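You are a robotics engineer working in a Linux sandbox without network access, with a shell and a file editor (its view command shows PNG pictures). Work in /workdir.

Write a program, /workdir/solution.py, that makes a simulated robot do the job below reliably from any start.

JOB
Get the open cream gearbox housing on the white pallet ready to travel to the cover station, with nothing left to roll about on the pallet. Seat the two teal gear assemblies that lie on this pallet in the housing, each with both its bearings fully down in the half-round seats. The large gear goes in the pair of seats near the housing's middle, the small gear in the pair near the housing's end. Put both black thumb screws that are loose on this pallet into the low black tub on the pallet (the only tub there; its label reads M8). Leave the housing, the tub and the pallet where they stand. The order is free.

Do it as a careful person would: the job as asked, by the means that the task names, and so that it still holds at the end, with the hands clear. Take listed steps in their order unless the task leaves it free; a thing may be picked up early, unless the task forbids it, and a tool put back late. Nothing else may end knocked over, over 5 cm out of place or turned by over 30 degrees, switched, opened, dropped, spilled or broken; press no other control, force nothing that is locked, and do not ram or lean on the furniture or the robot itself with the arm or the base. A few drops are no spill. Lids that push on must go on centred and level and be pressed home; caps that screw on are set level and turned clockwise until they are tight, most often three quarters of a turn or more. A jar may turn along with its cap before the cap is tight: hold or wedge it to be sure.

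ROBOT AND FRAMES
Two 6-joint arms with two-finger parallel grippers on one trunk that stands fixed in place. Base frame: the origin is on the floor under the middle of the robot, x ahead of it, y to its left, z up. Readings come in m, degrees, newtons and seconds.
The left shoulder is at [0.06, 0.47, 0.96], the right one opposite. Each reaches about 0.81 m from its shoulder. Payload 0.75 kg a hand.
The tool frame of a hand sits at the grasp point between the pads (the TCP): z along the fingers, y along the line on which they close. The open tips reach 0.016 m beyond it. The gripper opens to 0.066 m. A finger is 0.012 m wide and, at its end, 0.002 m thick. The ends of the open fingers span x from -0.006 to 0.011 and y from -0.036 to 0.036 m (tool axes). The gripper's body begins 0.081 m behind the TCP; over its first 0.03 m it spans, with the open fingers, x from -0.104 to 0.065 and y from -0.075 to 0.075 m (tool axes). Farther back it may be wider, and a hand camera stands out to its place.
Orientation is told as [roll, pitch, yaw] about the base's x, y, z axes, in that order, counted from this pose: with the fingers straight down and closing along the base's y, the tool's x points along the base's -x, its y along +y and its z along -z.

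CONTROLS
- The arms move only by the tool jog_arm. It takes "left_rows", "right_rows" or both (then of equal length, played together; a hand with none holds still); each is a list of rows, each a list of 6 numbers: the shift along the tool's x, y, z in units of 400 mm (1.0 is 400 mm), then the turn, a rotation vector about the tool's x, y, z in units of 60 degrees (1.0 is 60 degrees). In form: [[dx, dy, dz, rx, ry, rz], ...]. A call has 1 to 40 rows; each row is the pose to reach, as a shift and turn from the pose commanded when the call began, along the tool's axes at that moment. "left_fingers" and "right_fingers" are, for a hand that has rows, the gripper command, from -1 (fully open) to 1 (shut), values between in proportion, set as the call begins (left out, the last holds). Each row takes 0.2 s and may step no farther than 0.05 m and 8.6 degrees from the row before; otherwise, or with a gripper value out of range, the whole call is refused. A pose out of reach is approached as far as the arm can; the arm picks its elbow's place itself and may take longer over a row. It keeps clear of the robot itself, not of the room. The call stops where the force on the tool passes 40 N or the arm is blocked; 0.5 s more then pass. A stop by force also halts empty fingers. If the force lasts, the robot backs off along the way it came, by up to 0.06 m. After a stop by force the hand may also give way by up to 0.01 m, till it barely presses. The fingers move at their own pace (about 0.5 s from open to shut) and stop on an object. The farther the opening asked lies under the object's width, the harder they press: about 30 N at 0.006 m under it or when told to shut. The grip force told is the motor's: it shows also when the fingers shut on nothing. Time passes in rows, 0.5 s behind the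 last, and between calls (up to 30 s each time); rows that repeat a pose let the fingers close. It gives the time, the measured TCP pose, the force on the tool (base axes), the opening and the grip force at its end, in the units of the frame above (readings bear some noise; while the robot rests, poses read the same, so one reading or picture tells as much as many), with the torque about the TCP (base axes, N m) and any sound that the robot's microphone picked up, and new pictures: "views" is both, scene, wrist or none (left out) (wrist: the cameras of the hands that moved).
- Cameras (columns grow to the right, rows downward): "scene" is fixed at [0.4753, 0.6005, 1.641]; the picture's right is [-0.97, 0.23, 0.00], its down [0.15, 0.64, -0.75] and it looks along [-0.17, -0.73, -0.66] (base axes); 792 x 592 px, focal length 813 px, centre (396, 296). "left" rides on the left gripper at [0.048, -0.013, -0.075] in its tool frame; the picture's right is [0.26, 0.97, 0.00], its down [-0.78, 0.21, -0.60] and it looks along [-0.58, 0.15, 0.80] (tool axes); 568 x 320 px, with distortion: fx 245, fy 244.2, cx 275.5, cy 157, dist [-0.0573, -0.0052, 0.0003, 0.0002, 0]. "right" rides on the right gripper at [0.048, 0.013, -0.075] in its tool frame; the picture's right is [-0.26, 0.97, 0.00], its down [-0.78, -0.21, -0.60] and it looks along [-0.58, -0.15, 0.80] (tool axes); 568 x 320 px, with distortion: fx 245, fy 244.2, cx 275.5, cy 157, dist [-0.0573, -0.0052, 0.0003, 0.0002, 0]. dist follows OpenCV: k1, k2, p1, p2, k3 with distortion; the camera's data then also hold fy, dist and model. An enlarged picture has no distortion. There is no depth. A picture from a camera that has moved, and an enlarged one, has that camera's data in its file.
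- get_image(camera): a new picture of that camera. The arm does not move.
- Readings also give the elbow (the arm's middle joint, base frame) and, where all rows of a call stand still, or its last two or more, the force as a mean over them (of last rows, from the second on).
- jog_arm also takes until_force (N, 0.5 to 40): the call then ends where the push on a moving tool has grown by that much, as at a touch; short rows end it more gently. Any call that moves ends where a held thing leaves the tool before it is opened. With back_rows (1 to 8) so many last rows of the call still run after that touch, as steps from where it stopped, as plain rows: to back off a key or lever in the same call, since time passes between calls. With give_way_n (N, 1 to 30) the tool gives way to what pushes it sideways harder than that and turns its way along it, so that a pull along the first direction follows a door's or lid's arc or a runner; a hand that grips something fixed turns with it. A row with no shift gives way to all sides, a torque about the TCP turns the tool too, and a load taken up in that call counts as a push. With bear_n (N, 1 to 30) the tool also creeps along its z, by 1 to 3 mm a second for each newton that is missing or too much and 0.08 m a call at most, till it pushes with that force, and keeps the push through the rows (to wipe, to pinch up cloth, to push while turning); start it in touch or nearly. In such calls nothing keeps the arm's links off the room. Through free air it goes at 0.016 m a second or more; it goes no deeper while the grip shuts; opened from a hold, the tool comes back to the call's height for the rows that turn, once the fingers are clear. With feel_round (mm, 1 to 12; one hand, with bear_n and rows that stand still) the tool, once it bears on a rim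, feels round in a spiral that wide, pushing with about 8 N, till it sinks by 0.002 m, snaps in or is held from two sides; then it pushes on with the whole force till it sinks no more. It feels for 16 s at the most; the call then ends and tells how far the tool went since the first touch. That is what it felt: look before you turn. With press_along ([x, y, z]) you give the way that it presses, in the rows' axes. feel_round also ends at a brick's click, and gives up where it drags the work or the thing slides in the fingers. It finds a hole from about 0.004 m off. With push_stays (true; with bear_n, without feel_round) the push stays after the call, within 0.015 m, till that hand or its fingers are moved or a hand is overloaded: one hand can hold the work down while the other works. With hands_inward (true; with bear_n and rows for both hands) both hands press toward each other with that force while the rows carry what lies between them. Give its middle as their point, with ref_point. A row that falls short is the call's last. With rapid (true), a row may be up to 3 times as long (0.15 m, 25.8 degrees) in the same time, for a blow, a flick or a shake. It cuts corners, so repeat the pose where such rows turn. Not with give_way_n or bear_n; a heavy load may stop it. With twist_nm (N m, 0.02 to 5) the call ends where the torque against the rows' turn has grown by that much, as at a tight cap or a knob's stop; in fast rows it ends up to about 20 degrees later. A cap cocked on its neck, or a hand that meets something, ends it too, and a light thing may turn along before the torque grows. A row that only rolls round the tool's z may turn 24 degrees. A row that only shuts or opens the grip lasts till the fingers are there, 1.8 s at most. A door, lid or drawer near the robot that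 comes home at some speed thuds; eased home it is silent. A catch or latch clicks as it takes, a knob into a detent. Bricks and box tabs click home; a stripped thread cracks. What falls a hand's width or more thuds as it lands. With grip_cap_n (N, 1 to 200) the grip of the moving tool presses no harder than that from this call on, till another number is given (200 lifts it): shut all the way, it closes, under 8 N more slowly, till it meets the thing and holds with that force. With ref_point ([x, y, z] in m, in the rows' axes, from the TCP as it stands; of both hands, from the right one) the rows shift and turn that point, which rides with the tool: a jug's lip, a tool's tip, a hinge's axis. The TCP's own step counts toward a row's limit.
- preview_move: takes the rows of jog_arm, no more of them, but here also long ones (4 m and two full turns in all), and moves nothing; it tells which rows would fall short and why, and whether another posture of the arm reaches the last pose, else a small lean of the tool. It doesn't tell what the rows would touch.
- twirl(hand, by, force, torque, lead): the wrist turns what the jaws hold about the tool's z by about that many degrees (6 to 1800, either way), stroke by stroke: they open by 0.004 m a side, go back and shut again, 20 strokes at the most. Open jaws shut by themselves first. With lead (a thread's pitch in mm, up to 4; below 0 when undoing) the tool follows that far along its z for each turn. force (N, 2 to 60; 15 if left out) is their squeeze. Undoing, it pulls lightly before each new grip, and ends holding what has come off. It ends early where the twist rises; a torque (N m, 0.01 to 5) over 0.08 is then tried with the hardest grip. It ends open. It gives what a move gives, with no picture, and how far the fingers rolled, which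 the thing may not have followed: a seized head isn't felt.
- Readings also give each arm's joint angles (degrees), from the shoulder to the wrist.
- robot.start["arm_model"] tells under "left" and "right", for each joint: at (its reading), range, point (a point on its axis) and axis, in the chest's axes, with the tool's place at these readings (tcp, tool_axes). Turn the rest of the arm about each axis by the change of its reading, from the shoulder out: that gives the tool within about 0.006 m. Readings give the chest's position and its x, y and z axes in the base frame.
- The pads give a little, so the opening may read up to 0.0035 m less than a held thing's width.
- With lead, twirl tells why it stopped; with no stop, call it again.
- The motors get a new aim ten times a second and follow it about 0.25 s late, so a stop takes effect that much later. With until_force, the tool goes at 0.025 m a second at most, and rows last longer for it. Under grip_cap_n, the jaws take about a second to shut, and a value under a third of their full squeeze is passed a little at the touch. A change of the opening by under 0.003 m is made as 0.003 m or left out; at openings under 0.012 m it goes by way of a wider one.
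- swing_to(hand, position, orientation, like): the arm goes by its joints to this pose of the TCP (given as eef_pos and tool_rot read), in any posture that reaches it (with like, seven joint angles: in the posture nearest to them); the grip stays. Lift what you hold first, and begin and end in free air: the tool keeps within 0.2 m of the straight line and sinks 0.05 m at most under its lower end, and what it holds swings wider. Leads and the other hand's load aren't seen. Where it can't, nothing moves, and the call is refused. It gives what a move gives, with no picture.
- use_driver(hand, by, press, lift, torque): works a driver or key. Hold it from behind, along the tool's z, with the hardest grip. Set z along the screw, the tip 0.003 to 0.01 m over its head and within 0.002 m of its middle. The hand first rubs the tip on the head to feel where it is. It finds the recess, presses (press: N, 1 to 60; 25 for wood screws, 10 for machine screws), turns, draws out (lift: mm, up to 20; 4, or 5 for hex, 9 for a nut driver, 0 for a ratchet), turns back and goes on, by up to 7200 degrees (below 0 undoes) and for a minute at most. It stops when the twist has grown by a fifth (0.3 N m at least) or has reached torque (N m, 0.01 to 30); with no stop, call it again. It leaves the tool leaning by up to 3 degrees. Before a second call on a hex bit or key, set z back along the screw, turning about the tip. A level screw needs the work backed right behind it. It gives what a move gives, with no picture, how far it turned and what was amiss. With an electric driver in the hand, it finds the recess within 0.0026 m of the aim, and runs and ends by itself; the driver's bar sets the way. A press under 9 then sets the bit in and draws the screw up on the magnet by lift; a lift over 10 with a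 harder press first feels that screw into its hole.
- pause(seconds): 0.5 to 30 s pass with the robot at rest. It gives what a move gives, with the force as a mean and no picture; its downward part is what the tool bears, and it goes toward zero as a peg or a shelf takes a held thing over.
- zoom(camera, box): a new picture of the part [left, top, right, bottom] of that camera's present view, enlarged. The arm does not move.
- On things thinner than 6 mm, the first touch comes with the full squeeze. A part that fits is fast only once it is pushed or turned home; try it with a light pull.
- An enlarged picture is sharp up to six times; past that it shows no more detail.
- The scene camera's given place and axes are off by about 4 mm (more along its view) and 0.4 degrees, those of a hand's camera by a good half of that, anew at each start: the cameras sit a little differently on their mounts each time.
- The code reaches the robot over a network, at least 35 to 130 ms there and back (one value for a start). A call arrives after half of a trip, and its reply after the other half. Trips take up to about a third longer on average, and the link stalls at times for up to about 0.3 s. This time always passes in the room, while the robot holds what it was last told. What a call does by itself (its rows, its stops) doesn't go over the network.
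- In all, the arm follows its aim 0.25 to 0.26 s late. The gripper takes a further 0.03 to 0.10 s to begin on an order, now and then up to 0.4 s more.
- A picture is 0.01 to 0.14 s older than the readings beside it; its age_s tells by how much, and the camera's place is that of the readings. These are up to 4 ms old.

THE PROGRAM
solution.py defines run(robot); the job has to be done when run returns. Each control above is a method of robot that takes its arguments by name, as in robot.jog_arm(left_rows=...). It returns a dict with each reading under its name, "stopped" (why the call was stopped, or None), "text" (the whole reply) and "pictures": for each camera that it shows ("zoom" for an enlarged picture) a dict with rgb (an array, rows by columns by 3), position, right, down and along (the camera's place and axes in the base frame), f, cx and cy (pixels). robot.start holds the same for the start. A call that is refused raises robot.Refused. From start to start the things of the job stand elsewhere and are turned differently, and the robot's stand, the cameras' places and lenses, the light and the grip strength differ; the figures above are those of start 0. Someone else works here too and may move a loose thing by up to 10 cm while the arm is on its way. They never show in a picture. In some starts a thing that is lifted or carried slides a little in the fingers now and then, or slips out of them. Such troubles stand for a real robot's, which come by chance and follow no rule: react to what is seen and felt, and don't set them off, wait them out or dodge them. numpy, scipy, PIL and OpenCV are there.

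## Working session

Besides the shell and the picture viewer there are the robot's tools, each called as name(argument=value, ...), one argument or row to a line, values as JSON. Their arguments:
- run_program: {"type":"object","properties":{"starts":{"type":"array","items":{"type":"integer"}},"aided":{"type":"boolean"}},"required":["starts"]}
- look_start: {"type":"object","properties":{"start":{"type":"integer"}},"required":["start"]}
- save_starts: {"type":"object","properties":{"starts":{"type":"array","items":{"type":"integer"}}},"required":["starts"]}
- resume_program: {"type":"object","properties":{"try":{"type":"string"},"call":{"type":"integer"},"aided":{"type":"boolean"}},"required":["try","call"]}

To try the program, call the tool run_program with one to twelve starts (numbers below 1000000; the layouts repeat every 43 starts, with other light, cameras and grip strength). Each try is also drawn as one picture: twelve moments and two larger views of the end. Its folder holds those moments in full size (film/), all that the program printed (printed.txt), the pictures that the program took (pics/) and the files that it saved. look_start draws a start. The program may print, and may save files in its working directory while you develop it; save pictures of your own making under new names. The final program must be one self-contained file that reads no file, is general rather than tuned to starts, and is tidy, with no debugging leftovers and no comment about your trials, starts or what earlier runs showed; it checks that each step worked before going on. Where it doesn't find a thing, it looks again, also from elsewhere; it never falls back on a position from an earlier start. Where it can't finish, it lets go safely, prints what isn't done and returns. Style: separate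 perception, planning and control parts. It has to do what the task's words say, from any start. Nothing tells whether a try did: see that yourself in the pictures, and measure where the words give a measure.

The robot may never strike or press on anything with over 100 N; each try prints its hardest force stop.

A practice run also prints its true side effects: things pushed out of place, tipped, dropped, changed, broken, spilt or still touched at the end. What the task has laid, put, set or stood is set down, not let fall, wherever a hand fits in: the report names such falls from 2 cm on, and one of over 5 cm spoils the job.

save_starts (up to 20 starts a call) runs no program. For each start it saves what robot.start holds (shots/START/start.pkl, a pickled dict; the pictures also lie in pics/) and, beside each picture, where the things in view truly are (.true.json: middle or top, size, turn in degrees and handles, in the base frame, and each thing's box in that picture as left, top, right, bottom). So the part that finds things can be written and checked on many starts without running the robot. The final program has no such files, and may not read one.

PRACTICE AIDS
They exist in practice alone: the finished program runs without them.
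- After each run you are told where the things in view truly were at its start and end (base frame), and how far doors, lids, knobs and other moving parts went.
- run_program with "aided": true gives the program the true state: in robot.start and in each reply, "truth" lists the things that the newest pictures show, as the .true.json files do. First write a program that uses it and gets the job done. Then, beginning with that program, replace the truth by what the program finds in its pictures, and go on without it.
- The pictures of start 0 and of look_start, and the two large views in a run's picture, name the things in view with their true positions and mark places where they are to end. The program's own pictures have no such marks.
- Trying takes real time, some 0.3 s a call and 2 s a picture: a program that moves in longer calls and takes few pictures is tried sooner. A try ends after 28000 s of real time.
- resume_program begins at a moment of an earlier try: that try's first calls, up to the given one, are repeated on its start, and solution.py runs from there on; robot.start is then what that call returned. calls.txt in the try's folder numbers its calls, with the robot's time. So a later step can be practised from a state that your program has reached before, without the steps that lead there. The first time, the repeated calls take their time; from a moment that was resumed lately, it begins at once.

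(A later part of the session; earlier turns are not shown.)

```bash
cd /workdir && cat src/d_planning.py
```

```text
# ======================================================================================
# Planning
# ======================================================================================

DOWN = np.diag([-1.0, 1.0, -1.0])  # the tool's axes with the fingers straight down
CAMERA = np.array([48, 0, -75]) * MM  # about where a hand's camera sits in the tool frame
EASY_REACH = 28 * MM  # with this much reach to spare the arm moves freely
RELAY_COST = 12.0  # what it counts against a plan to hand a thing on by setting it down
SETBACK_COST = 4.0  # and to try again what has failed before


def penalty(spare, scale):
    """A cost that is 1 where what is to spare equals the scale, and endless where nothing is."""
    return np.where(spare > 0, (scale / np.maximum(spare, 1e-9)) ** 2, np.inf)


class Arm:
    """An arm with its elbow up and a ball wrist. Poses are true ones, unless named reported."""

    def __init__(self, name, model, chest):
        point = np.array(model["point"])
        self.name, self.offset = name, HandOffset(self.jacobian)
        self.shoulder = chest + point[1]
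        self.upper, self.fore = norm(point[3] - point[1]), norm(point[5] - point[3])
        self.hand = norm(np.array(model["tcp"]) - point[5])
        self.pitch_limit, self.roll_limit = model["range"][5][1] * DEG, model["range"][6][1] * DEG
        self.setbacks = collections.Counter()  # how often this arm has failed with each shape

    def to_wrist(self, reported):
        return reported[..., :3, 3] - self.hand * reported[..., :3, 2] - self.shoulder

    def links(self, reported):
        """The upper arm and the forearm as vectors, and the axes of the elbow and of the wrist's pitch."""
        line = self.to_wrist(reported)
        length, line = np.minimum(norm(line), self.upper + self.fore - 2 * MM), unit(line)
        hinge = unit(np.cross(Z, line))
        along = (self.upper ** 2 + length ** 2 - self.fore ** 2) / (2 * length)
        upper = times(along, line) + times(np.sqrt(np.maximum(self.upper ** 2 - along ** 2, 0)), np.cross(line, hinge))
        fore = times(length, line) - upper
        return upper, fore, hinge, unit(np.cross(fore, reported[..., :3, 2]))

    def jacobian(self, reported):
        upper, fore, hinge, pitch_axis = self.links(reported)
        hand = self.hand * reported[..., :3, 2]
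        axes = np.stack(np.broadcast_arrays(Z, hinge, hinge, unit(fore), pitch_axis, unit(hand)), axis=-1)
        levers = np.stack([upper + fore + hand] * 2 + [fore + hand] + [hand] * 3, axis=-1)
        return np.concatenate([np.cross(axes, levers, axis=-2), axes], axis=-2)

    def turns(self, start, end):
        """The turns of the joints between two reported poses that lie close together."""
        change = difference(start, end)
        return np.linalg.solve(self.jacobian(changed(start, change / 2)), change)

    def after(self, start, turns):
        """The reported pose after small turns of the joints."""
        return changed(start, self.jacobian(changed(start, self.jacobian(start) @ turns / 2)) @ turns)

    def spare(self, tool):
        """How much farther the arm could stretch."""
        return self.upper + self.fore - norm(self.to_wrist(self.offset.reported(tool)))

    def strain(self, tool):
        """A cost that grows without bound as the arm nears its reach or a joint its end."""
        reported = self.offset.reported(tool)
        _, fore, hinge, pitch_axis = self.links(reported)
        twist, pitch, roll = np.arccos(np.clip([dot(hinge, pitch_axis), dot(unit(fore), reported[..., :3, 2]),
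                                                dot(pitch_axis, reported[..., :3, 1])], -1, 1))
        spare_angle = np.minimum.reduce([self.pitch_limit - pitch, pitch - 10 * DEG, self.roll_limit - roll, 120 * DEG - twist])
        return penalty(self.upper + self.fore - norm(self.to_wrist(reported)) - 4 * MM, 20 * MM) + penalty(spare_angle - 2 * DEG, 8 * DEG)

    def within_reach(self, tool, spare=9 * MM):
        """The pose, drawn level towards the shoulder if it is too far out."""
        line = self.to_wrist(self.offset.reported(tool))
        level = line * (1, 1, 0)
        limit = np.sqrt(np.maximum((self.upper + self.fore - spare) ** 2 - line[..., 2] ** 2, 0.01))
        return shifted(tool, -times(np.maximum(norm(level) - limit, 0), unit(level)))

    def heading(self, position):
        return np.arctan2(position[..., 1] - self.shoulder[1], position[..., 0] - self.shoulder[0])

    def posed(self, position, lean=(0, 0, 0), twist=0.0):
        """The tool pointing down, twisted away from the arm's own plane, then leant by a rotation vector."""
        return pose_of(position, rotation(lean) @ rotation(times(self.heading(position) + twist, Z)) @ DOWN)

    def attitude(self, tool):
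        """The position, the lean and the twist of a pose, as posed takes them."""
        lean = turn_onto(-Z, tool[:3, 2])
        twist = yaw_of(rotation(-self.heading(tool[:3, 3]) * Z) @ rotation(-lean) @ tool[:3, :3] @ DOWN)
        return np.concatenate([tool[:3, 3], lean, [twist]])

    def glide(self, start, end, step):
        """Poses along a straight line, turning the way that keeps the last joint off its ends."""
        first, last = self.attitude(start), self.attitude(end)
        length = max(norm((last - first)[:3]), 0.25 * norm((last - first)[3:]))
        path = np.linspace(first, last, 2 + int(length / step))[1:]
        spare = np.clip(min(self.spare(start), self.spare(end)), 7 * MM, EASY_REACH) - MM
        return list(self.within_reach(self.posed(path[:, :3], path[:, 3:6], path[:, 6]), spare)[:-1]) + [end]

    def straightened(self, reported, angle):
        """The reported pose, turned as before, with the elbow straightened by this angle."""
        _, fore, hinge, _ = self.links(reported)
        return shifted(reported, rotation(-angle * hinge) @ fore - fore)

    def tack(self, start, path, tight):
        """Reported poses along a path. Where the reach to spare is tight, friction reads as a great force
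        if the shoulder rises while the elbow bends; so there the two take turns, which leads above the path."""
        poses, owed = [start], 0.0
        for previous, pose in zip([start] + path, path):
            shoulder, elbow = self.turns(previous, pose)[1:3]
            against = shoulder < -0.03 * abs(elbow) - 0.015 * DEG and self.upper + self.fore - norm(self.to_wrist(poses[-1])) < tight
            owed += max(elbow - 0.2 * shoulder, 0) * against
            poses.append(self.straightened(pose, owed))
            if owed > 8 * DEG or (owed > 0.5 * DEG and (pose is path[-1] or not against)):
                poses += [self.straightened(pose, left) for left in np.linspace(owed, 0, 2 + int(owed / (2.5 * DEG)))[1:]]
                owed = 0.0
        return poses[1:]

    def raised(self, tool, rise):
        """The pose higher up, and drawn in as it rises if it is near full stretch."""
        if rise <= 0:
            return tool
        return self.within_reach(shifted(tool, rise * Z), np.clip(self.spare(tool) + 0.3 * (rise - 30 * MM), 9 * MM, EASY_REACH))


def clearance(points, bodies, floor=PALLET_TOP):
    """The least room between the points and the bodies or the floor, as far as it matters."""
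    room = min(40 * MM, points[:, 2].min() - floor)
    for body in bodies:
        near = points[norm(points - body.position) < body.shape.radius + room]
        if len(near) and room > 0:
            room = min(room, body.distance(near).min())
    return room


def backed(tool, distance):
    return shifted(tool, -distance * tool[:3, 2])


def sights(arm, lens, bulk, tools, targets, things):
    """For each pose of the hand, which target points its camera sees; none where the pose is cramped."""
    seen = np.zeros((len(tools), len(targets)), bool)
    for index in np.flatnonzero(arm.strain(tools) < 3):
        tool = tools[index]
        if clearance(apply(tool, bulk.points), things) > 22 * MM:
            seen[index] = in_sight(lens.at(tool @ lens.pose), targets, bulk.screens(tool) + things)
    return seen


def plan_viewpoints(arm, lens, bulk, near, bodies, things):
    """Poses above the given one and turned like it, those first from which the camera sees most of the bodies."""
    shifts = np.stack(grid(np.arange(-100, 101, 50), np.arange(-100, 101, 50), (70, 120)), axis=1) * MM
    tools = arm.within_reach(shifted(near, shifts), EASY_REACH + 6 * MM)
    eye = apply(near, CAMERA) + 0.1 * Z
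    targets = [apply(body.pose, body.shape.edges(apply(inverse(body.pose), eye)).point[::2]) for body in bodies]
    seen = sights(arm, lens, bulk, tools, np.vstack(targets), things)
    counts = [part.sum(axis=1) for part in np.split(seen, np.cumsum([len(points) for points in targets])[:-1], axis=1)]
    worth = np.prod(counts, axis=0) ** (1 / len(bodies)) / (1 + (norm(tools[:, :3, 3] - near[:3, 3]) / 0.17) ** 2)
    return [tools[index] for index in np.argsort(-worth) if worth[index] > 0]


def plan_vantage(arm, lens, middle, spots, weights, things):
    """A pose high over the pallet from which the camera sees spots of the greatest weight, and that weight."""
    x, y, lean, twist = grid(np.arange(-210, 71, 70) * MM, np.arange(-180, 181, 90) * MM, (0, -25 * DEG), np.array([-50, 0, 50]) * DEG)
    tools = arm.within_reach(arm.posed(middle + np.stack([x, y, np.full_like(x, 0.17)], axis=1), times(lean, Y), twist), 1.5 * EASY_REACH)
    nearness = np.minimum(1, 0.3 / norm(spots - apply(tools, CAMERA)[:, None]))
    worth = (sights(arm, lens, Bulk(FULL_GAP), tools, spots, things) * nearness) @ weights
    return tools[np.argmax(worth)], worth.max()


def plan_route(arm, start, goal, points, obstacles, lowest=0.0, margin=25 * MM):
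    """Corners of the lowest path up, across and down on which the points, given in the tool frame, stay clear."""
    ends = [(end[:3, 3], clearance(apply(end, points), obstacles)) for end in (start, goal)]
    best, most = None, -np.inf
    for height in max(lowest, min(start[2, 3], goal[2, 3])) + np.arange(0, 0.22, 15 * MM):
        corners = [arm.raised(end, height - end[2, 3]) for end in (start, goal)] + [goal]
        spare = np.inf
        for pose in itertools.chain(*(arm.glide(a, b, 12 * MM) for a, b in zip([start] + corners, corners))):
            wanted = min([margin] + [room + 0.15 * norm(pose[:3, 3] - position) - 2 * MM for position, room in ends])
            spare = min(spare, clearance(apply(pose, points), obstacles) - wanted)
            if spare <= most:
                break
        else:
            best, most = corners, spare
            if spare >= 0:
                break
    return best


class Grip:
    """A tool pose for taking or leaving a body, with the body's pose in the shut hand."""

    def __init__(self, tool, hold, opening, cost):
        self.tool, self.hold, self.opening, self.cost = tool, hold, opening, cost


def best_grip(arm, tools, holds, openings, costs, obstacles, headroom=0.0, load=None, wanted_room=7 * MM):
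    """The cheapest of these grips, counting the arm's strain, the camera's slant and the room left."""
    def rooms(tool, opening):
        yield clearance(apply(tool, finger_points(opening)), obstacles, PALLET_TOP - 5 * MM)  # the tips may skim the pallet
        yield clearance(apply(tool, HAND_SURFACE), obstacles)
        for back in (20 * MM, 45 * MM):
            yield clearance(apply(backed(tool, back), Bulk(opening).points), obstacles) + back / 10
        if load is not None:
            yield clearance(apply(tool, load), obstacles) + 5 * MM

    strain = arm.strain(tools)
    if headroom:
        strain = np.maximum(strain, 0.5 * arm.strain(shifted(tools, headroom * Z)))
    costs = costs + strain + 2 * (1 + rotate(tools[:, :3, :3], unit(TIPS - CAMERA))[:, 2])
    holds, openings = np.broadcast_to(holds, tools.shape), np.broadcast_to(openings, costs.shape)
    best, least = None, 60.0
    for index in np.argsort(costs):
        if costs[index] >= least:
            break
        for room in itertools.accumulate(rooms(tools[index], openings[index]), min):
            cost = costs[index] + penalty(room, wanted_room)
            if cost >= least:
                break
        else:
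            best, least = Grip(tools[index], holds[index], openings[index], cost), cost
    return best


def turning_cost(tools, present):
    """A cost for turning the hand away from the way it points now."""
    if present is None:
        return 0.0
    return 10 * (3 - np.einsum("nij,ij->n", tools[:, :3, :3], present[:3, :3]))


@functools.cache
def gear_grips(shape):
    """Grips on the two faces of the wheel of a gear that lies level: tool poses in its frame, holds, openings, swivels, costs.

    The hand leans about the shaft. A swivelled hand reaches farther; the gear then turns on the spot as the fingers shut.
    """
    side, lean, follow, radius, swivel = grid((1, -1), np.arange(-66, 67, 3) * DEG, (0.3, 0.65, 1.0), shape.grip_radii, np.arange(-32, 33, 4) * DEG)
    axes = axes_from(rotation(times(lean, X)) @ -Z, times(side, X))
    lever = times(radius, rotation(times(follow * lean, X)) @ Z)
    square = pose_of(lever - axes @ TIPS, axes)
    tools = turned(square, times(swivel, Z), lever)
    openings = np.array([46, 52, 58, 66]) * MM
    ends = [(way, np.linspace(*finger_corners(FINGER_SECTIONS[:2], way), 6).reshape(-1, 3)) for way in (-1, 1)]
    rooms = np.array([np.min([shape.discs.distance(apply(tools, point + way * opening / 2 * Y)) for way, points in ends for point in points], axis=0)
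                      for opening in openings])
    costs = (penalty(rooms.max(axis=0), 6 * MM) + (swivel / (14 * DEG)) ** 2 + ((radius - radius.min()) / (10 * MM)) ** 2
             + 0.5 * (norm(lever[:, :2]) / (15 * MM)) ** 2 + 0.3 * (1 - follow) ** 2)
    return [values[costs < 30] for values in (tools, inverse(square), openings[rooms.argmax(axis=0)], swivel, costs)]


def plan_gear_grip(arm, gear, obstacles, present=None):
    tools, holds, openings, swivels, costs = gear_grips(gear.shape)
    level = pose_of(gear.position, axes_from(gear.pose[:3, 0], Z)[:, [2, 0, 1]])
    for swivel in set(swivels) - {0}:
        points = apply(turned(level, swivel * Z), gear.shape.surface)
        costs = costs + np.where(swivels == swivel, penalty(min(body.distance(points).min() for body in obstacles), 4 * MM), 0)
    return best_grip(arm, level @ tools, holds @ inverse(level) @ gear.pose, openings, costs + turning_cost(level @ tools, present), obstacles,
                     headroom=28 * MM * (gear.position[2] > PALLET_TOP + 60 * MM))


def plan_rest(arm, shape, hold, place, obstacles, present=None):
    """A tool pose that brings a held thing to a place, rolled about its axis, and a gear either end first."""
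    end, roll = grid((0, np.pi) if shape in GEARS else (0,), np.arange(0, 360, 3) * DEG)
    tools = place @ pose_of(axes=rotation(times(end, Z)) @ rotation(times(roll, X))) @ inverse(hold)
    tools = tools[tools[:, 2, 2] < -0.35]
    costs = 0.8 * (norm((apply(tools, TIPS) - place[:3, 3])[:, :2]) / (15 * MM)) ** 2 + turning_cost(tools, present)
    return best_grip(arm, tools, hold, width_between_fingers(shape, hold) + 12 * MM, costs, obstacles, headroom=28 * MM)


def screw_grasps(screw):
    """Ways to take a screw: the point to shut on, the width there, the heading and tilt of the line between the fingers, a cost.

    A screw is taken across its knob. One that lies may also be taken askew, as it then turns on the spot, or from end to end.
    """
    axis = screw.pose[:3, 0]
    if abs(axis[2]) > 0.8:
        return [(*screw.position, SCREW.grip_width, heading * DEG, 0, 0) for heading in range(0, 360, 10)]
    ends = np.arctan2(axis[1], axis[0]) + np.array([0, np.pi])
    across = [(*screw.position, SCREW.grip_width, end + (90 + skew) * DEG, tilt * DEG, (skew / 10) ** 2 + (tilt / 15) ** 2)
              for end, skew, tilt in itertools.product(ends, (0, -14, 14), (0, -10, 10, -20, 20, -30, 30))]
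    return across + [(*apply(screw.pose, SCREW.middle), SCREW.length, end, 0, 3) for end in ends]


def plan_screw_grip(arm, screw, obstacles, present=None):
    """The fingertips go a little past the middle of the screw, or as far as the pallet lets them."""
    grasps = np.array(screw_grasps(screw))
    which, lean, slack = grid(range(len(grasps)), np.arange(-66, 67, 6) * DEG, np.array([26, 16, 10]) * MM)
    point, (width, heading, tilt, costs) = grasps[which, :3], grasps[which, 3:].T
    axes = rotation(times(heading - np.pi / 2, Z)) @ rotation(times(tilt, X)) @ rotation(times(lean, Y)) @ DOWN
    hang = np.abs(axes[:, 2, 0]) * 5 * MM + np.abs(axes[:, 2, 1]) * ((width + slack) / 2 + 2 * MM)
    depth = np.minimum(6 * MM, (point[:, 2] - PALLET_TOP - hang - MM) / -axes[:, 2, 2])
    tools = pose_of(point + times(depth, axes[:, :, 2]) - axes @ TIPS, axes)
    costs = costs + 0.3 * lean ** 2 + penalty(slack, 14 * MM) + penalty(depth + MM, 4 * MM) + turning_cost(tools, present)
    return best_grip(arm, tools, inverse(tools) @ screw.pose, width + slack, costs, obstacles)


def width_between_fingers(shape, hold):
    """A screw may be held across or from end to end."""
    return SCREW.length if shape is SCREW and abs(hold[1, 0]) > 0.7 else shape.grip_width


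def plan_drop(arm, hold, spots, obstacles, present=None):
    """A tool pose that brings a held screw as low over one of the spots as the hand has room for."""
    way, lean, flip, spot, lift = grid(np.arange(-45, 46, 15) * DEG, np.arange(0, 67, 6) * DEG, (1, -1),
                                       range(len(spots)), np.arange(3, 35, 6) * MM)
    closing = rotation(times(arm.heading(spots.mean(axis=0)) + way, Z)) @ Y
    axes = axes_from(rotation(times(-lean, closing)) @ -Z, times(flip, closing))
    screw = apply(hold, SCREW.surface)
    lowest = (axes[:, 2] @ np.vstack([screw[::3], TIPS + 5 * MM * X, TIPS - 5 * MM * X]).T).min(axis=1)
    tools = pose_of(spots[spot] - (axes @ hold[:3, 3]) * (1, 1, 0) + times(lift - lowest, Z), axes)
    fall = apply(tools, apply(hold, -8 * MM * X))[:, 2] - spots[spot, 2] - 8 * MM
    costs = (fall / (18 * MM)) ** 2 + penalty(44 * MM - fall, 4 * MM) + 0.2 * lean ** 2 + turning_cost(tools, present)
    opening = width_between_fingers(SCREW, hold) + 10 * MM
    return best_grip(arm, tools, hold, opening, costs, obstacles, headroom=15 * MM, load=screw, wanted_room=11 * MM)


def plan_grip(arm, body, obstacles, present=None):
    return (plan_screw_grip if body.shape is SCREW else plan_gear_grip)(arm, body, obstacles, present)


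class Berth:
    """A pose for a thing to rest in, given in the frame of the body that the hand sights it by."""

    def __init__(self, anchor, local):
        self.anchor, self.local = anchor, local

    @property
    def pose(self):
        return self.anchor.pose @ self.local

    def plan(self, arm, shape, hold, obstacles, present=None):
        return plan_rest(arm, shape, hold, self.pose, obstacles, present)

    def misses(self, body):
        """Where two points on a thing's axis, a gear's bearings, are from where they would be in the berth."""
        ends = np.outer((-1, 1), body.shape.span * X)
        points = apply(inverse(self.pose) @ body.pose, ends)
        return (points - ends * np.sign(points[1, 0] - points[0, 0])) @ self.pose[:3, :3].T

    def holds(self, body, aside=5 * MM, above=4 * MM):
        misses = self.misses(body)
        return bool(np.all(norm(misses[:, :2]) < aside) and np.all(np.abs(misses[:, 2]) < above))


class Floor:
    """The floor of the tub, as a place for screws."""
    SPOTS = np.stack(grid(np.arange(-45, 46, 15) * MM, np.arange(-26, 27, 13) * MM, [TUB.floor]), axis=1)

    def __init__(self, tub):
        self.anchor = tub

    def plan(self, arm, shape, hold, obstacles, present=None):
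        return plan_drop(arm, hold, apply(self.anchor.pose, self.SPOTS), obstacles, present)


def seat_of(housing, shape):
    return Berth(housing, pose_of(HOUSING.seat(shape.name)))


def berth_at(pose, anchor):
    return Berth(anchor, inverse(anchor.pose) @ pose)


def screw_stopovers(pallet, anchor, things):
    """Berths for a screw, standing or lying on the pallet, clear of the things."""
    spots = apply(pallet.pose, PALLET.spots(30 * MM, 25 * MM))
    room = np.min([body.distance(spots + rise * Z) for body in things for rise in (10 * MM, 45 * MM, 70 * MM)], axis=0)
    rests = [(rest, 24 * MM) for rest in SCREW.rests] + [(rest, 34 * MM) for rest in SCREW.odd_rests[:-1:3]]
    return [berth_at(shifted(rest, spot * (1, 1, 0)), anchor) for rest, wanted in rests for spot in spots[room > wanted]]


class Transfer:
    """One arm taking a body, by a grip if there is one, to a place."""

    def __init__(self, arm, body, grip, place, obstacles):
        self.arm, self.body, self.place = arm, body, place
        rest = grip and place.plan(arm, body.shape, grip.hold, obstacles)
        self.cost = grip.cost + rest.cost + SETBACK_COST * arm.setbacks[body.shape] ** 2 if rest else np.inf


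def plan_transfer(arms, body, place, stopovers, obstacles):
    """The next transfer on the body's cheapest way to the place, if need be by a stopover for the other arm."""
    grips = {arm: plan_grip(arm, body, obstacles) for arm in arms}
    transfers = [Transfer(arm, body, grips[arm], place, obstacles) for arm in arms]
    limit = min(transfer.cost for transfer in transfers) - RELAY_COST - 4
    for first, second in itertools.permutations(arms) if limit > 3 else ():
        legs = [Transfer(first, body, grips[first], stopover, obstacles) for stopover in stopovers]
        relays = [(leg, plan_grip(second, Body(body.shape, leg.place.pose), obstacles)) for leg in legs if leg.cost < limit]
        for leg, grip in sorted((relay for relay in relays if relay[1]), key=lambda relay: relay[0].cost + relay[1].cost)[:3]:
            leg.cost += RELAY_COST + Transfer(second, body, grip, place, obstacles).cost
            transfers.append(leg)
    return min(transfers, key=lambda transfer: transfer.cost)


def plan_seating(arms, housing, gears, things):
    """The next transfer for each loose gear; its cost counts what seating the other one after it will take."""
    transfers = []
    for gear in gears:
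        seat, others = seat_of(housing, gear.shape), [body for body in things if body is not gear]
        stopovers = [seat_of(housing, LARGE_GEAR)] if gear.shape is SMALL_GEAR else []
        stopovers = [stopover for stopover in stopovers if not any(stopover.holds(body, 30 * MM, 40 * MM) for body in things if body.shape in GEARS)]
        transfers.append(plan_transfer(arms, gear, seat, stopovers, others))
        for later in gears:
            if later is not gear:
                obstacles = [body for body in others if body is not later] + [Body(gear.shape, seat.pose)]
                transfers[-1].cost += min(plan_transfer(arms, later, seat_of(housing, later.shape), [], obstacles).cost, 200)
    return transfers
```

```bash
cd /workdir && cat src/f_job.py
```

```text
# ======================================================================================
# The job
# ======================================================================================

SAG = 0.25 * DEG  # about what the weight of a gear may bend a joint by


class Job:
    """Takes stock of the pallet, moves one thing, and so on until nothing is left to do."""
    MOST_STEPS = 14
    MOST_VANTAGES = 6

    def __init__(self, robot):
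        self.robot, self.world = robot, World()
        self.hands = [Hand(robot, name) for name in ("left", "right")]
        self.last_look = {hand: hand.reported for hand in self.hands}
        self.scene_offset = Offset()
        for offset in [self.scene_offset] + [hand.arm.offset for hand in self.hands]:
            self.world.belief.add(offset, offset.PRIOR)
        self.upset = False  # whether a setback may have left something fallen over

    # ---- Looking

    def look(self, hand, sag=0.0):
        """Look through the hand's camera; returns the things seen, with the hand's load if it shows."""
        view, seen = hand.view(), []
        self.world.belief.loosen([hand.arm.offset], HandOffset.drift(remoteness(self.last_look[hand], hand.reported), sag))
        self.last_look[hand] = hand.reported
        pose = fit_held(view, hand.held, hand.tool, Bulk(hand.gap).screens(hand.tool)) if hand.load else None
        if pose is not None:
            hand.load.pose = inverse(hand.tool) @ pose
            seen.append(hand.load)
        self.world.regain(view, hand.screens)
        return seen + self.world.observe(view, hand.screens)

    def scene_view(self):
        """A picture from the scene camera, enlarged on the pallet once its place is known."""
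        view = View.of(self.robot.get_image(camera="scene")["pictures"]["scene"])
        if self.world.pallet:
            corners = np.stack(grid((-0.2, 0.2), (-0.185, 0.185), (0.0, 0.07)), axis=1)
            pixels = np.clip(view.project(apply(self.world.pallet.pose, corners)), 0, view.size)
            box = [int(edge) for edge in (*pixels.min(axis=0), *pixels.max(axis=0))]
            view = View.of(self.robot.zoom(camera="scene", box=box)["pictures"]["zoom"])
        return view.mount(self.scene_offset, view.pose, np.eye(4))

    def take_stock(self):
        """Find everything anew with the scene camera, and what that does not show with the hands' cameras."""
        world = self.world
        self.park()
        if world.pallet is None:
            world.locate(self.scene_view(), [])
        world.stir()
        world.doubted = {body for body in world.things if body.shape is not SCREW}
        view = self.scene_view()
        if world.one(HOUSING) in world.observe(view, []):
            world.find_pallet(view, [])
        world.survey(view, [], self.upset)
        if world.screws_in_tub and not world.find(view, [], SCREW):
            world.find(view, [], SCREW, fallen=True)
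        if world.missing():
            self.look_around(view)

    def look_around(self, scene):
        """Look from the places that show most of what has not been seen yet, until nothing is missing."""
        world = self.world
        ground = world.pallet or world.one(HOUSING) or Body(PALLET, pose_of(world.WORKSPACE))
        middle = ground.position * (1, 1, 0) + PALLET_TOP * Z
        spots = middle + PALLET.spots(25 * MM, 8 * MM) + 20 * MM * Z
        weights = np.where(in_sight(scene, spots, world.things), 0.25, 1.0)
        for attempt in range(self.MOST_VANTAGES):
            (tool, _), hand = max(((plan_vantage(hand.arm, hand.lens, middle, spots, weights, world.things), hand) for hand in self.hands),
                                  key=lambda option: option[0][1])
            self.park(but=hand)
            self.travel(hand, tool, FULL_GAP)
            self.look(hand)
            world.survey(hand.last_view, hand.screens, self.upset or attempt > 2)
            if not world.missing():
                return
            weights *= np.where(in_sight(hand.last_view, spots, hand.screens + world.things), 0.25, 1.0)

    def inspect(self, hand, near, bodies, tries=2):
        """Look at the bodies from above a pose, and if need be from another place; True if all were seen."""
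        tools = plan_viewpoints(hand.arm, hand.lens, hand.bulk, near, bodies, self.world.things)
        for tool in tools[:1] + [tool for tool in tools if remoteness(tool, tools[0]) > 45 * MM][:tries - 1]:
            self.travel(hand, tool)
            if set(bodies) <= set(self.look(hand)):
                return True
        return False

    # ---- Moving

    def travel(self, hand, goal, opening=None):
        """An empty hand keeps above where things may have been moved to; a load is carried low."""
        far = norm(hand.miss(goal)) > 70 * MM
        lowest = PALLET_TOP + 0.13 if hand.load is None and norm(hand.miss(goal)[:2]) > 0.15 else 0.0
        points = Bulk(opening or hand.gap, hand.load).points
        corners = plan_route(hand.arm, hand.tool, hand.arm.within_reach(goal), points, self.world.things, lowest)
        hand.go(corners, 22 * MM if far else 9 * MM, opening)

    def withdraw(self, hand, distance):
        """Draw the hand straight up or back along its fingers, whichever leaves more room."""
        ways = hand.arm.raised(hand.tool, distance), backed(hand.tool, distance)
        rooms = [clearance(apply(tool, hand.bulk.points), self.world.things) for tool in ways]
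        hand.settle(ways[int(rooms[0] < min(rooms[1], 10 * MM))], (5, 5, 4), 3)

    def park(self, but=None):
        """Draw the hands back, out of each other's way and out of the scene camera's."""
        for hand in self.hands:
            goal = hand.arm.posed(hand.arm.shoulder + [0.16, np.sign(hand.arm.shoulder[1]) * 0.12, 0.17])
            if hand is not but and norm(hand.miss(goal)) > 30 * MM:
                self.travel(hand, goal)
                hand.confirm_aim()

    # ---- Taking and putting

    def take(self, hand, body):
        def plan(present):
            grip = plan_grip(hand.arm, body, self.world.others(body), present)
            if grip is None:
                raise Setback(f"there is no room to take the {body.shape.name}")
            return grip

        def in_view():
            self.world.belief.loosen([body], spread_of((1.5, 1.5, 0), (0, 0, 10 if body.shape is SCREW else 1)))
            return body in self.look(hand)

        def sight():
            if not in_view():
                self.world.remove(body)
                self.world.mirages += [body.position] * (body.shape is SCREW)
                self.world.survey(hand.last_view, hand.screens, fallen=True)
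                raise Setback(f"the {body.shape.name} is not where it was")

        grip = plan(None)
        self.inspect(hand, grip.tool, [self.world.one(HOUSING)], tries=1)
        for back in (75 * MM, 35 * MM):
            self.travel(hand, backed(grip.tool, back), grip.opening)
            sight()
            grip = plan(hand.tool)
        if norm(hand.miss(backed(grip.tool, 35 * MM))) > 14 * MM:
            self.travel(hand, backed(grip.tool, 35 * MM), grip.opening)
        hand.go([backed(grip.tool, 7 * MM)], opening=grip.opening)
        hand.settle(grip.tool, (2, 2, 2.5), 3)
        relative = inverse(body.pose) @ grip.tool
        in_view()
        hand.settle(body.pose @ relative, (2.5, 2.5, 3), 2)
        hand.set_fingers(0)
        self.world.remove(body)
        if not -4.5 * MM < hand.gap - width_between_fingers(body.shape, grip.hold) < 1.5 * MM:
            hand.set_fingers(grip.opening)
            raise Setback(f"the fingers did not shut squarely on the {body.shape.name}")
        hand.load = Body(body.shape, inverse(hand.tool) @ body.pose @ relative @ grip.hold)
        self.look(hand)
        body.pose = hand.held.pose
        self.withdraw(hand, 28 * MM)
        self.look(hand, SAG * (body.shape in GEARS))

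    def let_go(self, hand, opening):
        hand.load = None
        hand.set_fingers(opening)
        hand.rise(14 * MM)

    def plan_rest(self, hand, place, present=None):
        rest = place.plan(hand.arm, hand.load.shape, hand.load.pose, self.world.things, present)
        if rest is None:
            raise Setback(f"there is no room to set the {hand.load.shape.name} down")
        return rest

    def arrived(self, hand, berth, above):
        """Whether the load is seen to be in the berth, or no higher than this above it."""
        self.world.stir()
        seen = self.look(hand)
        return (hand.load in seen or hand.load.shape is SCREW) and berth.holds(hand.held, 7 * MM, above)

    def lower(self, hand, berth, rest):
        """Bring the load down into the berth, checking half way that it has not caught; True if it got there."""
        hand.settle(shifted(rest, 30 * MM * Z), (0.8, 2, 3), 5)
        hand.wriggle(shifted(rest, 10 * MM * Z), (0.8, 2, 3), 2.5 * MM)
        if not self.arrived(hand, berth, 18 * MM):
            return False
        hand.settle(shifted(rest, berth.pose[:3, 3] - apply(rest, hand.focus)), (2, 2, 2.5), 3)
        return self.arrived(hand, berth, 5 * MM)

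    def set_down(self, hand, berth):
        shape, rest = hand.load.shape, self.plan_rest(hand, berth)
        for _ in range(4):
            self.travel(hand, hand.arm.raised(rest.tool, 40 * MM))
            self.look(hand)
            rest = self.plan_rest(hand, berth, hand.tool)
            if self.lower(hand, berth, rest.tool):
                break
            hand.rise(40 * MM + berth.pose[2, 3] - hand.held.position[2])
            self.look(hand)
            rest = self.plan_rest(hand, berth, hand.tool)
            self.inspect(hand, rest.tool, [berth.anchor])
        else:
            raise Setback(f"the {shape.name} would not go down")
        body = hand.held
        self.world.add(body, spread_of(4, 4))
        self.let_go(hand, rest.opening)
        self.travel(hand, backed(hand.tool, 30 * MM))
        hand.set_fingers(FULL_GAP)
        self.look(hand, SAG * (shape in GEARS))
        self.inspect(hand, rest.tool, [body, berth.anchor])

    def put_in_tub(self, hand, floor):
        rest = self.plan_rest(hand, floor, hand.tool)
        self.travel(hand, hand.arm.raised(rest.tool, 35 * MM))
        self.look(hand)
        rest = self.plan_rest(hand, floor, hand.tool)
        hand.go([hand.arm.raised(rest.tool, 12 * MM)])
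        hand.settle(rest.tool, (3, 3, 3), 3)
        if not TUB.contains(apply(inverse(floor.anchor.pose), hand.held.position - 12 * MM * Z)):
            raise Setback("the thumb screw did not get into the tub")
        self.let_go(hand, rest.opening)
        self.world.screws_in_tub += 1
        self.travel(hand, backed(hand.tool, 40 * MM))

    def put(self, hand, place):
        for _ in range(2):
            if self.inspect(hand, self.plan_rest(hand, place).tool, [place.anchor]):
                (self.set_down if isinstance(place, Berth) else self.put_in_tub)(hand, place)
                return
            self.world.doubted.add(place.anchor)
            self.world.survey(self.scene_view(), [], fallen=False)
            self.world.survey(hand.last_view, hand.screens, fallen=False)
        raise Setback(f"the {place.anchor.shape.name} is not where it was")

    def put_back(self, hand, berth):
        """Set the load down where it came from or, failing that, straight below the hand."""
        try:
            self.set_down(hand, berth)
        except Setback as setback:
            self.note(setback)
        if hand.load:
            try:
                hand.sink()
            finally:
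                self.let_go(hand, hand.gap + 14 * MM)

    def carry_out(self, transfer):
        hand = next(hand for hand in self.hands if hand.arm is transfer.arm)
        self.park(but=hand)
        try:
            self.take(hand, transfer.body)
            self.put(hand, transfer.place)
        except Setback as setback:
            self.note(setback)
            hand.arm.setbacks[transfer.body.shape] += 1
            if hand.load:
                self.put_back(hand, berth_at(transfer.body.pose, self.world.one(HOUSING)))
            else:
                self.withdraw(hand, 40 * MM)

    def note(self, setback):
        print(f"Setback: {setback}.")
        self.upset = True

    # ---- What is left to do

    def loose_gears(self):
        housing = self.world.one(HOUSING)
        return [gear for shape in GEARS for gear in self.world.all(shape) if not seat_of(housing, shape).holds(gear)]

    def next_transfer(self):
        """Screws come first, while one that falls into the housing can still be fetched out."""
        arms, world = [hand.arm for hand in self.hands], self.world
        housing, tub = world.one(HOUSING), world.one(TUB)
        if not (housing and world.pallet):
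            return None
        transfers = [plan_transfer(arms, screw, Floor(tub), screw_stopovers(world.pallet, housing, world.others(screw)), world.others(screw))
                     for screw in world.all(SCREW) if tub]
        if not any(transfer.cost < 40 for transfer in transfers):
            transfers += plan_seating(arms, housing, self.loose_gears(), world.things)
        return min((transfer for transfer in transfers if np.isfinite(transfer.cost)), key=lambda transfer: transfer.cost, default=None)

    def undone(self):
        world = self.world
        return ([f"a {shape.name} was not found" for shape in world.missing()]
                + [f"the {gear.shape.name} is not in its seats" for gear in (self.loose_gears() if world.one(HOUSING) else [])]
                + ["a thumb screw is not in the tub" for _ in world.all(SCREW)])

    def work(self):
        for steps_left in range(self.MOST_STEPS, -1, -1):
            try:
                self.take_stock()
                transfer = self.next_transfer() if steps_left else None
                if transfer is None:
                    self.park()
                    break
                self.carry_out(transfer)
            except Setback as setback:
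                self.note(setback)
        print("Not done: " + "; ".join(self.undone()) + "." if self.undone() else "Both gears are seated, and both screws are in the tub.")


def run(robot):
    Job(robot).work()
```

```bash
cd /workdir && cat src/e_control.py
```

```text
# ======================================================================================
# Control
# ======================================================================================

class Setback(Exception):
    """A step did not work out. The job takes stock and goes on from there."""


class Friction:
    """How far beyond its goal each joint must be aimed, turning back or forth; refined while moving."""
    USUAL = np.array([[-0.15, -0.7, -0.6, -0.2, -0.4, -0.2], [0.15, 0.8, 0.4, 0.2, 0.15, 0.2]]) * DEG
    STRETCHED = np.array([[0, -7.0, 0, 0, 0, 0], [0, -1.5, 0, 0, 0, 0]]) * DEG  # more for each metre of the upper arm's span
    LOADED = np.array([[0, -3.3, -1.1, 0, -0.5, 0], [0, -1.7, -0.7, 0, -0.5, 0]]) * DEG  # and for each kilogram in the hand
    LEEWAY = np.array([0.7, 1.6, 1.6, 1.2, 1.2, 1.2]) * DEG
    EASING = np.array([0, 3, 0.3, 0, 0, 0]) * DEG  # how fast a heavy joint at rest is eased off the brink of slipping

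    def __init__(self, arm):
        self.arm, self.learnt, self.mass = arm, np.zeros((2, 6)), 0.0
        self.lead, self.run, self.eased = np.zeros((3, 6))  # run: how far each joint has last been asked to turn one way

    def usual(self, pose):
        upper, _, hinge, _ = self.arm.links(pose)
        return self.USUAL + self.STRETCHED * dot(np.cross(upper, -Z), hinge) + self.LOADED * self.mass

    def relax(self, pose):
        """The lead at which the joints push on nothing, where a stop leaves them."""
        back, forth = self.usual(pose) + self.learnt - self.LOADED * self.mass
        self.lead, self.run = 0.3 * back + 0.7 * forth, np.zeros(6)
        return self.lead

    def advance(self, pose, turns):
        """The lead to give the joints after they are asked to turn by this much more.

        While only one of shoulder and elbow turns, the other leans the same way, so that their friction reads as little force.
        """
        back, forth = self.usual(pose) + self.learnt
        other = turns[[0, 2, 1, 3, 4, 5]]
        resting = (self.EASING > 0) & (np.abs(turns) < 0.015 * DEG + 0.03 * np.abs(other))
        leaning = np.where(resting, np.clip(other / (0.1 * DEG), -0.4, 0.4), np.sign(turns))
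        missing = (back + forth) / 2 + leaning * (forth - back) / 2 - self.lead
        most = np.where(resting, self.EASING, np.where(missing * turns > 0, 10, 0.3) * np.abs(turns))
        change = np.clip(missing, -most, most)
        self.lead, self.eased = self.lead + change, (self.eased + change) * resting
        self.run = np.where(resting, self.run, self.run * (self.run * turns > 0) + turns)
        return self.lead

    def learn(self, pose, lag):
        """Take note of how far the joints came to rest behind their aim; returns what is believable of it."""
        usual, way, asked = self.usual(pose), np.sign(self.run), np.abs(self.run)
        moved = asked - (lag - self.lead) * way
        dragged, stuck = (moved > 0.25 * DEG) & (asked > 0.4 * DEG), (moved < 0.35 * asked) & (asked > 0.08 * DEG)
        lag = np.clip(lag, usual[0] - self.LEEWAY, usual[1] + self.LEEWAY)
        same_way = np.array([way < 0, way > 0])
        surprise = np.sum((lag - self.eased - usual - self.learnt) * same_way, axis=0)
        self.learnt += surprise * np.where(same_way, 0.7, 0.3) * dragged + surprise * same_way * (stuck & (surprise * way > 0))
        self.lead, self.run = lag + 0.1 * DEG * way * stuck, np.zeros(6)
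        return lag


class Hand:
    """Moves one arm by its readings, and keeps what its fingers hold."""
    PICTURE_BOX = [50, 0, 510, 259]
    ROWS = 24
    LIGHT_JOINTS = np.array([1, 0, 0, 1, 1, 1])  # the less weight a joint bears, the better it follows small moves
    ALL_BUT_SHOULDER = np.array([1, 0, 1, 1, 1, 1])

    def __init__(self, robot, name):
        self.robot, self.name = robot, name
        self.arm = Arm(name, robot.start["arm_model"][name], np.array(robot.start["chest position"]))
        self.friction = Friction(self.arm)
        self._read(robot.start)
        upright = pose_of(self.reported[:3, 3], DOWN)
        self.aim = upright if norm(difference(upright, self.reported)) < 1.5 * DEG else self.reported
        self.mount = inverse(self.reported) @ camera_pose(robot.start["pictures"][name])
        self.mount_shifts = []
        self.load = None  # the held body, its pose being in the tool frame
        self.lens = None  # the camera, its pose being in the tool frame
        self.last_view = self.view()

    def _read(self, reply):
        axes = Rotation.from_euler("xyz", reply[self.name + "_tool_rot"], degrees=True).as_matrix() @ DOWN
        self.reported = pose_of(reply[self.name + "_eef_pos"], axes)
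        self.gap, self.joints = reply[self.name + "_finger_gap"], list(reply[self.name + "_joint angles"])

    @property
    def tool(self):
        return self.arm.offset.true(self.reported)

    @property
    def held(self):
        return Body(self.load.shape, self.tool @ self.load.pose)

    @property
    def bulk(self):
        return Bulk(self.gap, self.load)

    @property
    def screens(self):
        return self.bulk.screens(self.tool)

    def view(self):
        """A picture from the hand's camera, placed where the fingertips show that camera to sit."""
        view = View.of(self.robot.zoom(camera=self.name, box=self.PICTURE_BOX)["pictures"]["zoom"])
        self.reported = view.pose @ inverse(self.mount)
        if self.load is None and len(self.mount_shifts) < 7:
            fit = fit_near(view, Body(Fingertips(self.gap), self.reported), [], spread_of(3, 0.25), 14)
            if fit.share > 0.75:
                self.mount_shifts.append(apply(inverse(fit.pose), view.eye) - self.mount[:3, 3])
        self.lens = view.at(shifted(self.mount, np.median(self.mount_shifts or [np.zeros(3)], axis=0)))
        self.last_view = view.mount(self.arm.offset, self.reported, self.lens.pose)
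        return view

    def _jog(self, aims, opening):
        """Pass the arm's aim through these poses; False if the arm was stopped."""
        steps = np.reshape([difference(self.aim, aim) for aim in aims], (-1, 2, 3))
        order = {self.name + "_rows": (steps @ self.aim[:3, :3] / [[0.4], [60 * DEG]]).reshape(-1, 6).tolist()}
        if opening is not None:
            order[self.name + "_fingers"] = float(np.clip(1 - 2 * opening / FULL_GAP, -1, 1))
        try:
            reply = self.robot.jog_arm(**order)
        except self.robot.Refused as refusal:
            raise Setback(f"a move was refused ({refusal})") from refusal
        self._read(reply)
        self.aim = aims[-1]
        if reply["stopped"]:
            self.aim = self.arm.after(self.reported, self.friction.relax(self.reported))
        if self.load and self.gap < 2 * MM:
            name, self.load = self.load.shape.name, None
            raise Setback(f"the {name} has slipped out of the fingers")
        return not reply["stopped"]

    def confirm_aim(self):
        """Name the arm's aim outright, in free air: rows only ever shift it, and a stop leaves it uncertain."""
        angles = Rotation.from_matrix(self.aim[:3, :3] @ DOWN).as_euler("xyz", degrees=True)
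        self._read(self.robot.swing_to(hand=self.name, position=self.aim[:3, 3].tolist(), orientation=angles.tolist(), like=self.joints))
        self.friction.lead = self.arm.turns(self.reported, self.aim)

    def set_fingers(self, opening):
        self._jog([self.aim], opening)
        self.friction.lead = self.arm.turns(self.reported, self.aim)

    def _aims_to(self, start, end):
        """Aims a row apart. Lifting a gear, the shoulder is led slowly, or it sticks."""
        step = difference(start, end)
        lift = -self.arm.turns(start, end)[1] * (self.friction.mass > 0)
        count = 1 + int(max(norm(step[:3]) / 0.045, norm(step[3:]) / (7.5 * DEG), lift / DEG))
        return [changed(start, step * (index + 1) / count) for index in range(count)]

    def _follow(self, poses, opening):
        """Pass through poses that lie close together; False if the arm was stopped."""
        previous, aims = self.reported, [self.aim]
        self.friction.mass = self.load.shape.mass if self.load else 0.0
        for pose in self.arm.tack(previous, [self.arm.offset.reported(pose) for pose in poses], 26 * MM + 0.055 * self.friction.mass):
            before, lead = self.friction.lead, self.friction.advance(pose, self.arm.turns(previous, pose))
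            if np.abs(lead - before).max() > 0.8 * DEG:
                aims += self._aims_to(aims[-1], self.arm.after(previous, lead))
            aims += self._aims_to(aims[-1], self.arm.after(pose, lead))
            previous = pose
        aims += aims[-1:] * (len(aims) > 4)
        if not all(self._jog(aims[first:first + self.ROWS], opening) for first in range(1, len(aims), self.ROWS)):
            return False
        lag = self.arm.turns(self.reported, self.aim)
        believable = self.friction.learn(self.reported, lag)
        if np.any(believable != lag):
            self.aim = self.arm.after(self.reported, believable)
        return True

    def go(self, corners, step=8 * MM, opening=None):
        """Move along straight lines. Near full stretch friction reads as force, so a stop there is passed over."""
        path = [pose for start, end in zip([self.tool] + corners, corners) for pose in self.arm.glide(start, end, step)]
        for _ in range(8):
            if self._follow(path, opening):
                return
            if self.arm.spare(self.tool) > 45 * MM:
                break
            ahead = min(1 + np.argmin([remoteness(self.tool, pose) for pose in path]), len(path) - 1)
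            path = self.arm.glide(self.tool, path[ahead], step) + path[ahead + 1:]
        raise Setback(f"the {self.name} hand was stopped on its way")

    @property
    def focus(self):
        """The point that matters in the tool frame: the middle of the load, or else between the fingertips."""
        return self.load.position if self.load else TIPS

    def miss(self, goal):
        return apply(goal, self.focus) - apply(self.tool, self.focus)

    def _nearest_move(self, joints, change, tolerance):
        """The turns of these joints that come nearest to a shift and turn of the focus, and their miss in tolerances."""
        tolerance = np.append(np.array(tolerance) * MM, [1.2 * DEG] * 3)
        effect = carry_over(self.tool[:3, :3] @ self.focus) @ self.arm.jacobian(self.reported) * joints / tolerance[:, None]
        turns = np.linalg.lstsq(effect, change / tolerance, rcond=1e-6)[0]
        return turns, np.abs(change / tolerance - effect @ turns).max()

    def _easiest(self, goal, tolerance):
        """The pose within the tolerance of the goal that spares the heavy joints most; None if the hand is there."""
        error = np.append(self.miss(goal), difference(self.tool, goal)[3:])
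        for joints, allowed in ((0, 1), (self.LIGHT_JOINTS, 0.7), (self.ALL_BUT_SHOULDER, 0.7)):
            turns, miss = self._nearest_move(joints, error, tolerance)
            if miss < allowed:
                return self.arm.offset.true(self.arm.after(self.reported, turns)) if turns.any() else None
        return goal

    def settle(self, goal, tolerance, tries=4):
        """Correct until the focus is within the tolerance, in mm for each base axis, of its goal."""
        for _ in range(tries):
            pose = self._easiest(goal, tolerance)
            if pose is None:
                return
            self.go([pose])

    def wriggle(self, goal, tolerance, sway):
        """Go slowly to the goal, swaying along the line between the fingers, so that a load that lands on an edge slides off it."""
        goal = self._easiest(goal, tolerance)
        if goal is not None:
            turns, _ = self._nearest_move(self.LIGHT_JOINTS, np.append(sway * self.tool[:3, 1], np.zeros(3)), (1, 1, 1))
            move = self.arm.jacobian(self.reported) @ turns
            path = zip(self.arm.glide(self.tool, goal, MM), itertools.cycle((0.6, 1, 0, -0.6, -1, 0)))
            self._follow([changed(pose, phase * move) for pose, phase in path] + [goal], None)

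    def rise(self, height):
        self.settle(self.arm.raised(self.tool, height), (5, 5, 4), 3)

    def sink(self):
        """Go straight down until the load rests on something."""
        while clearance(apply(self.tool, self.bulk.points), []) > MM:
            level = self.tool[2, 3]
            self.settle(shifted(self.tool, -8 * MM * Z), (5, 5, 4), 2)
            if self.tool[2, 3] > level - 2 * MM:
                return
```

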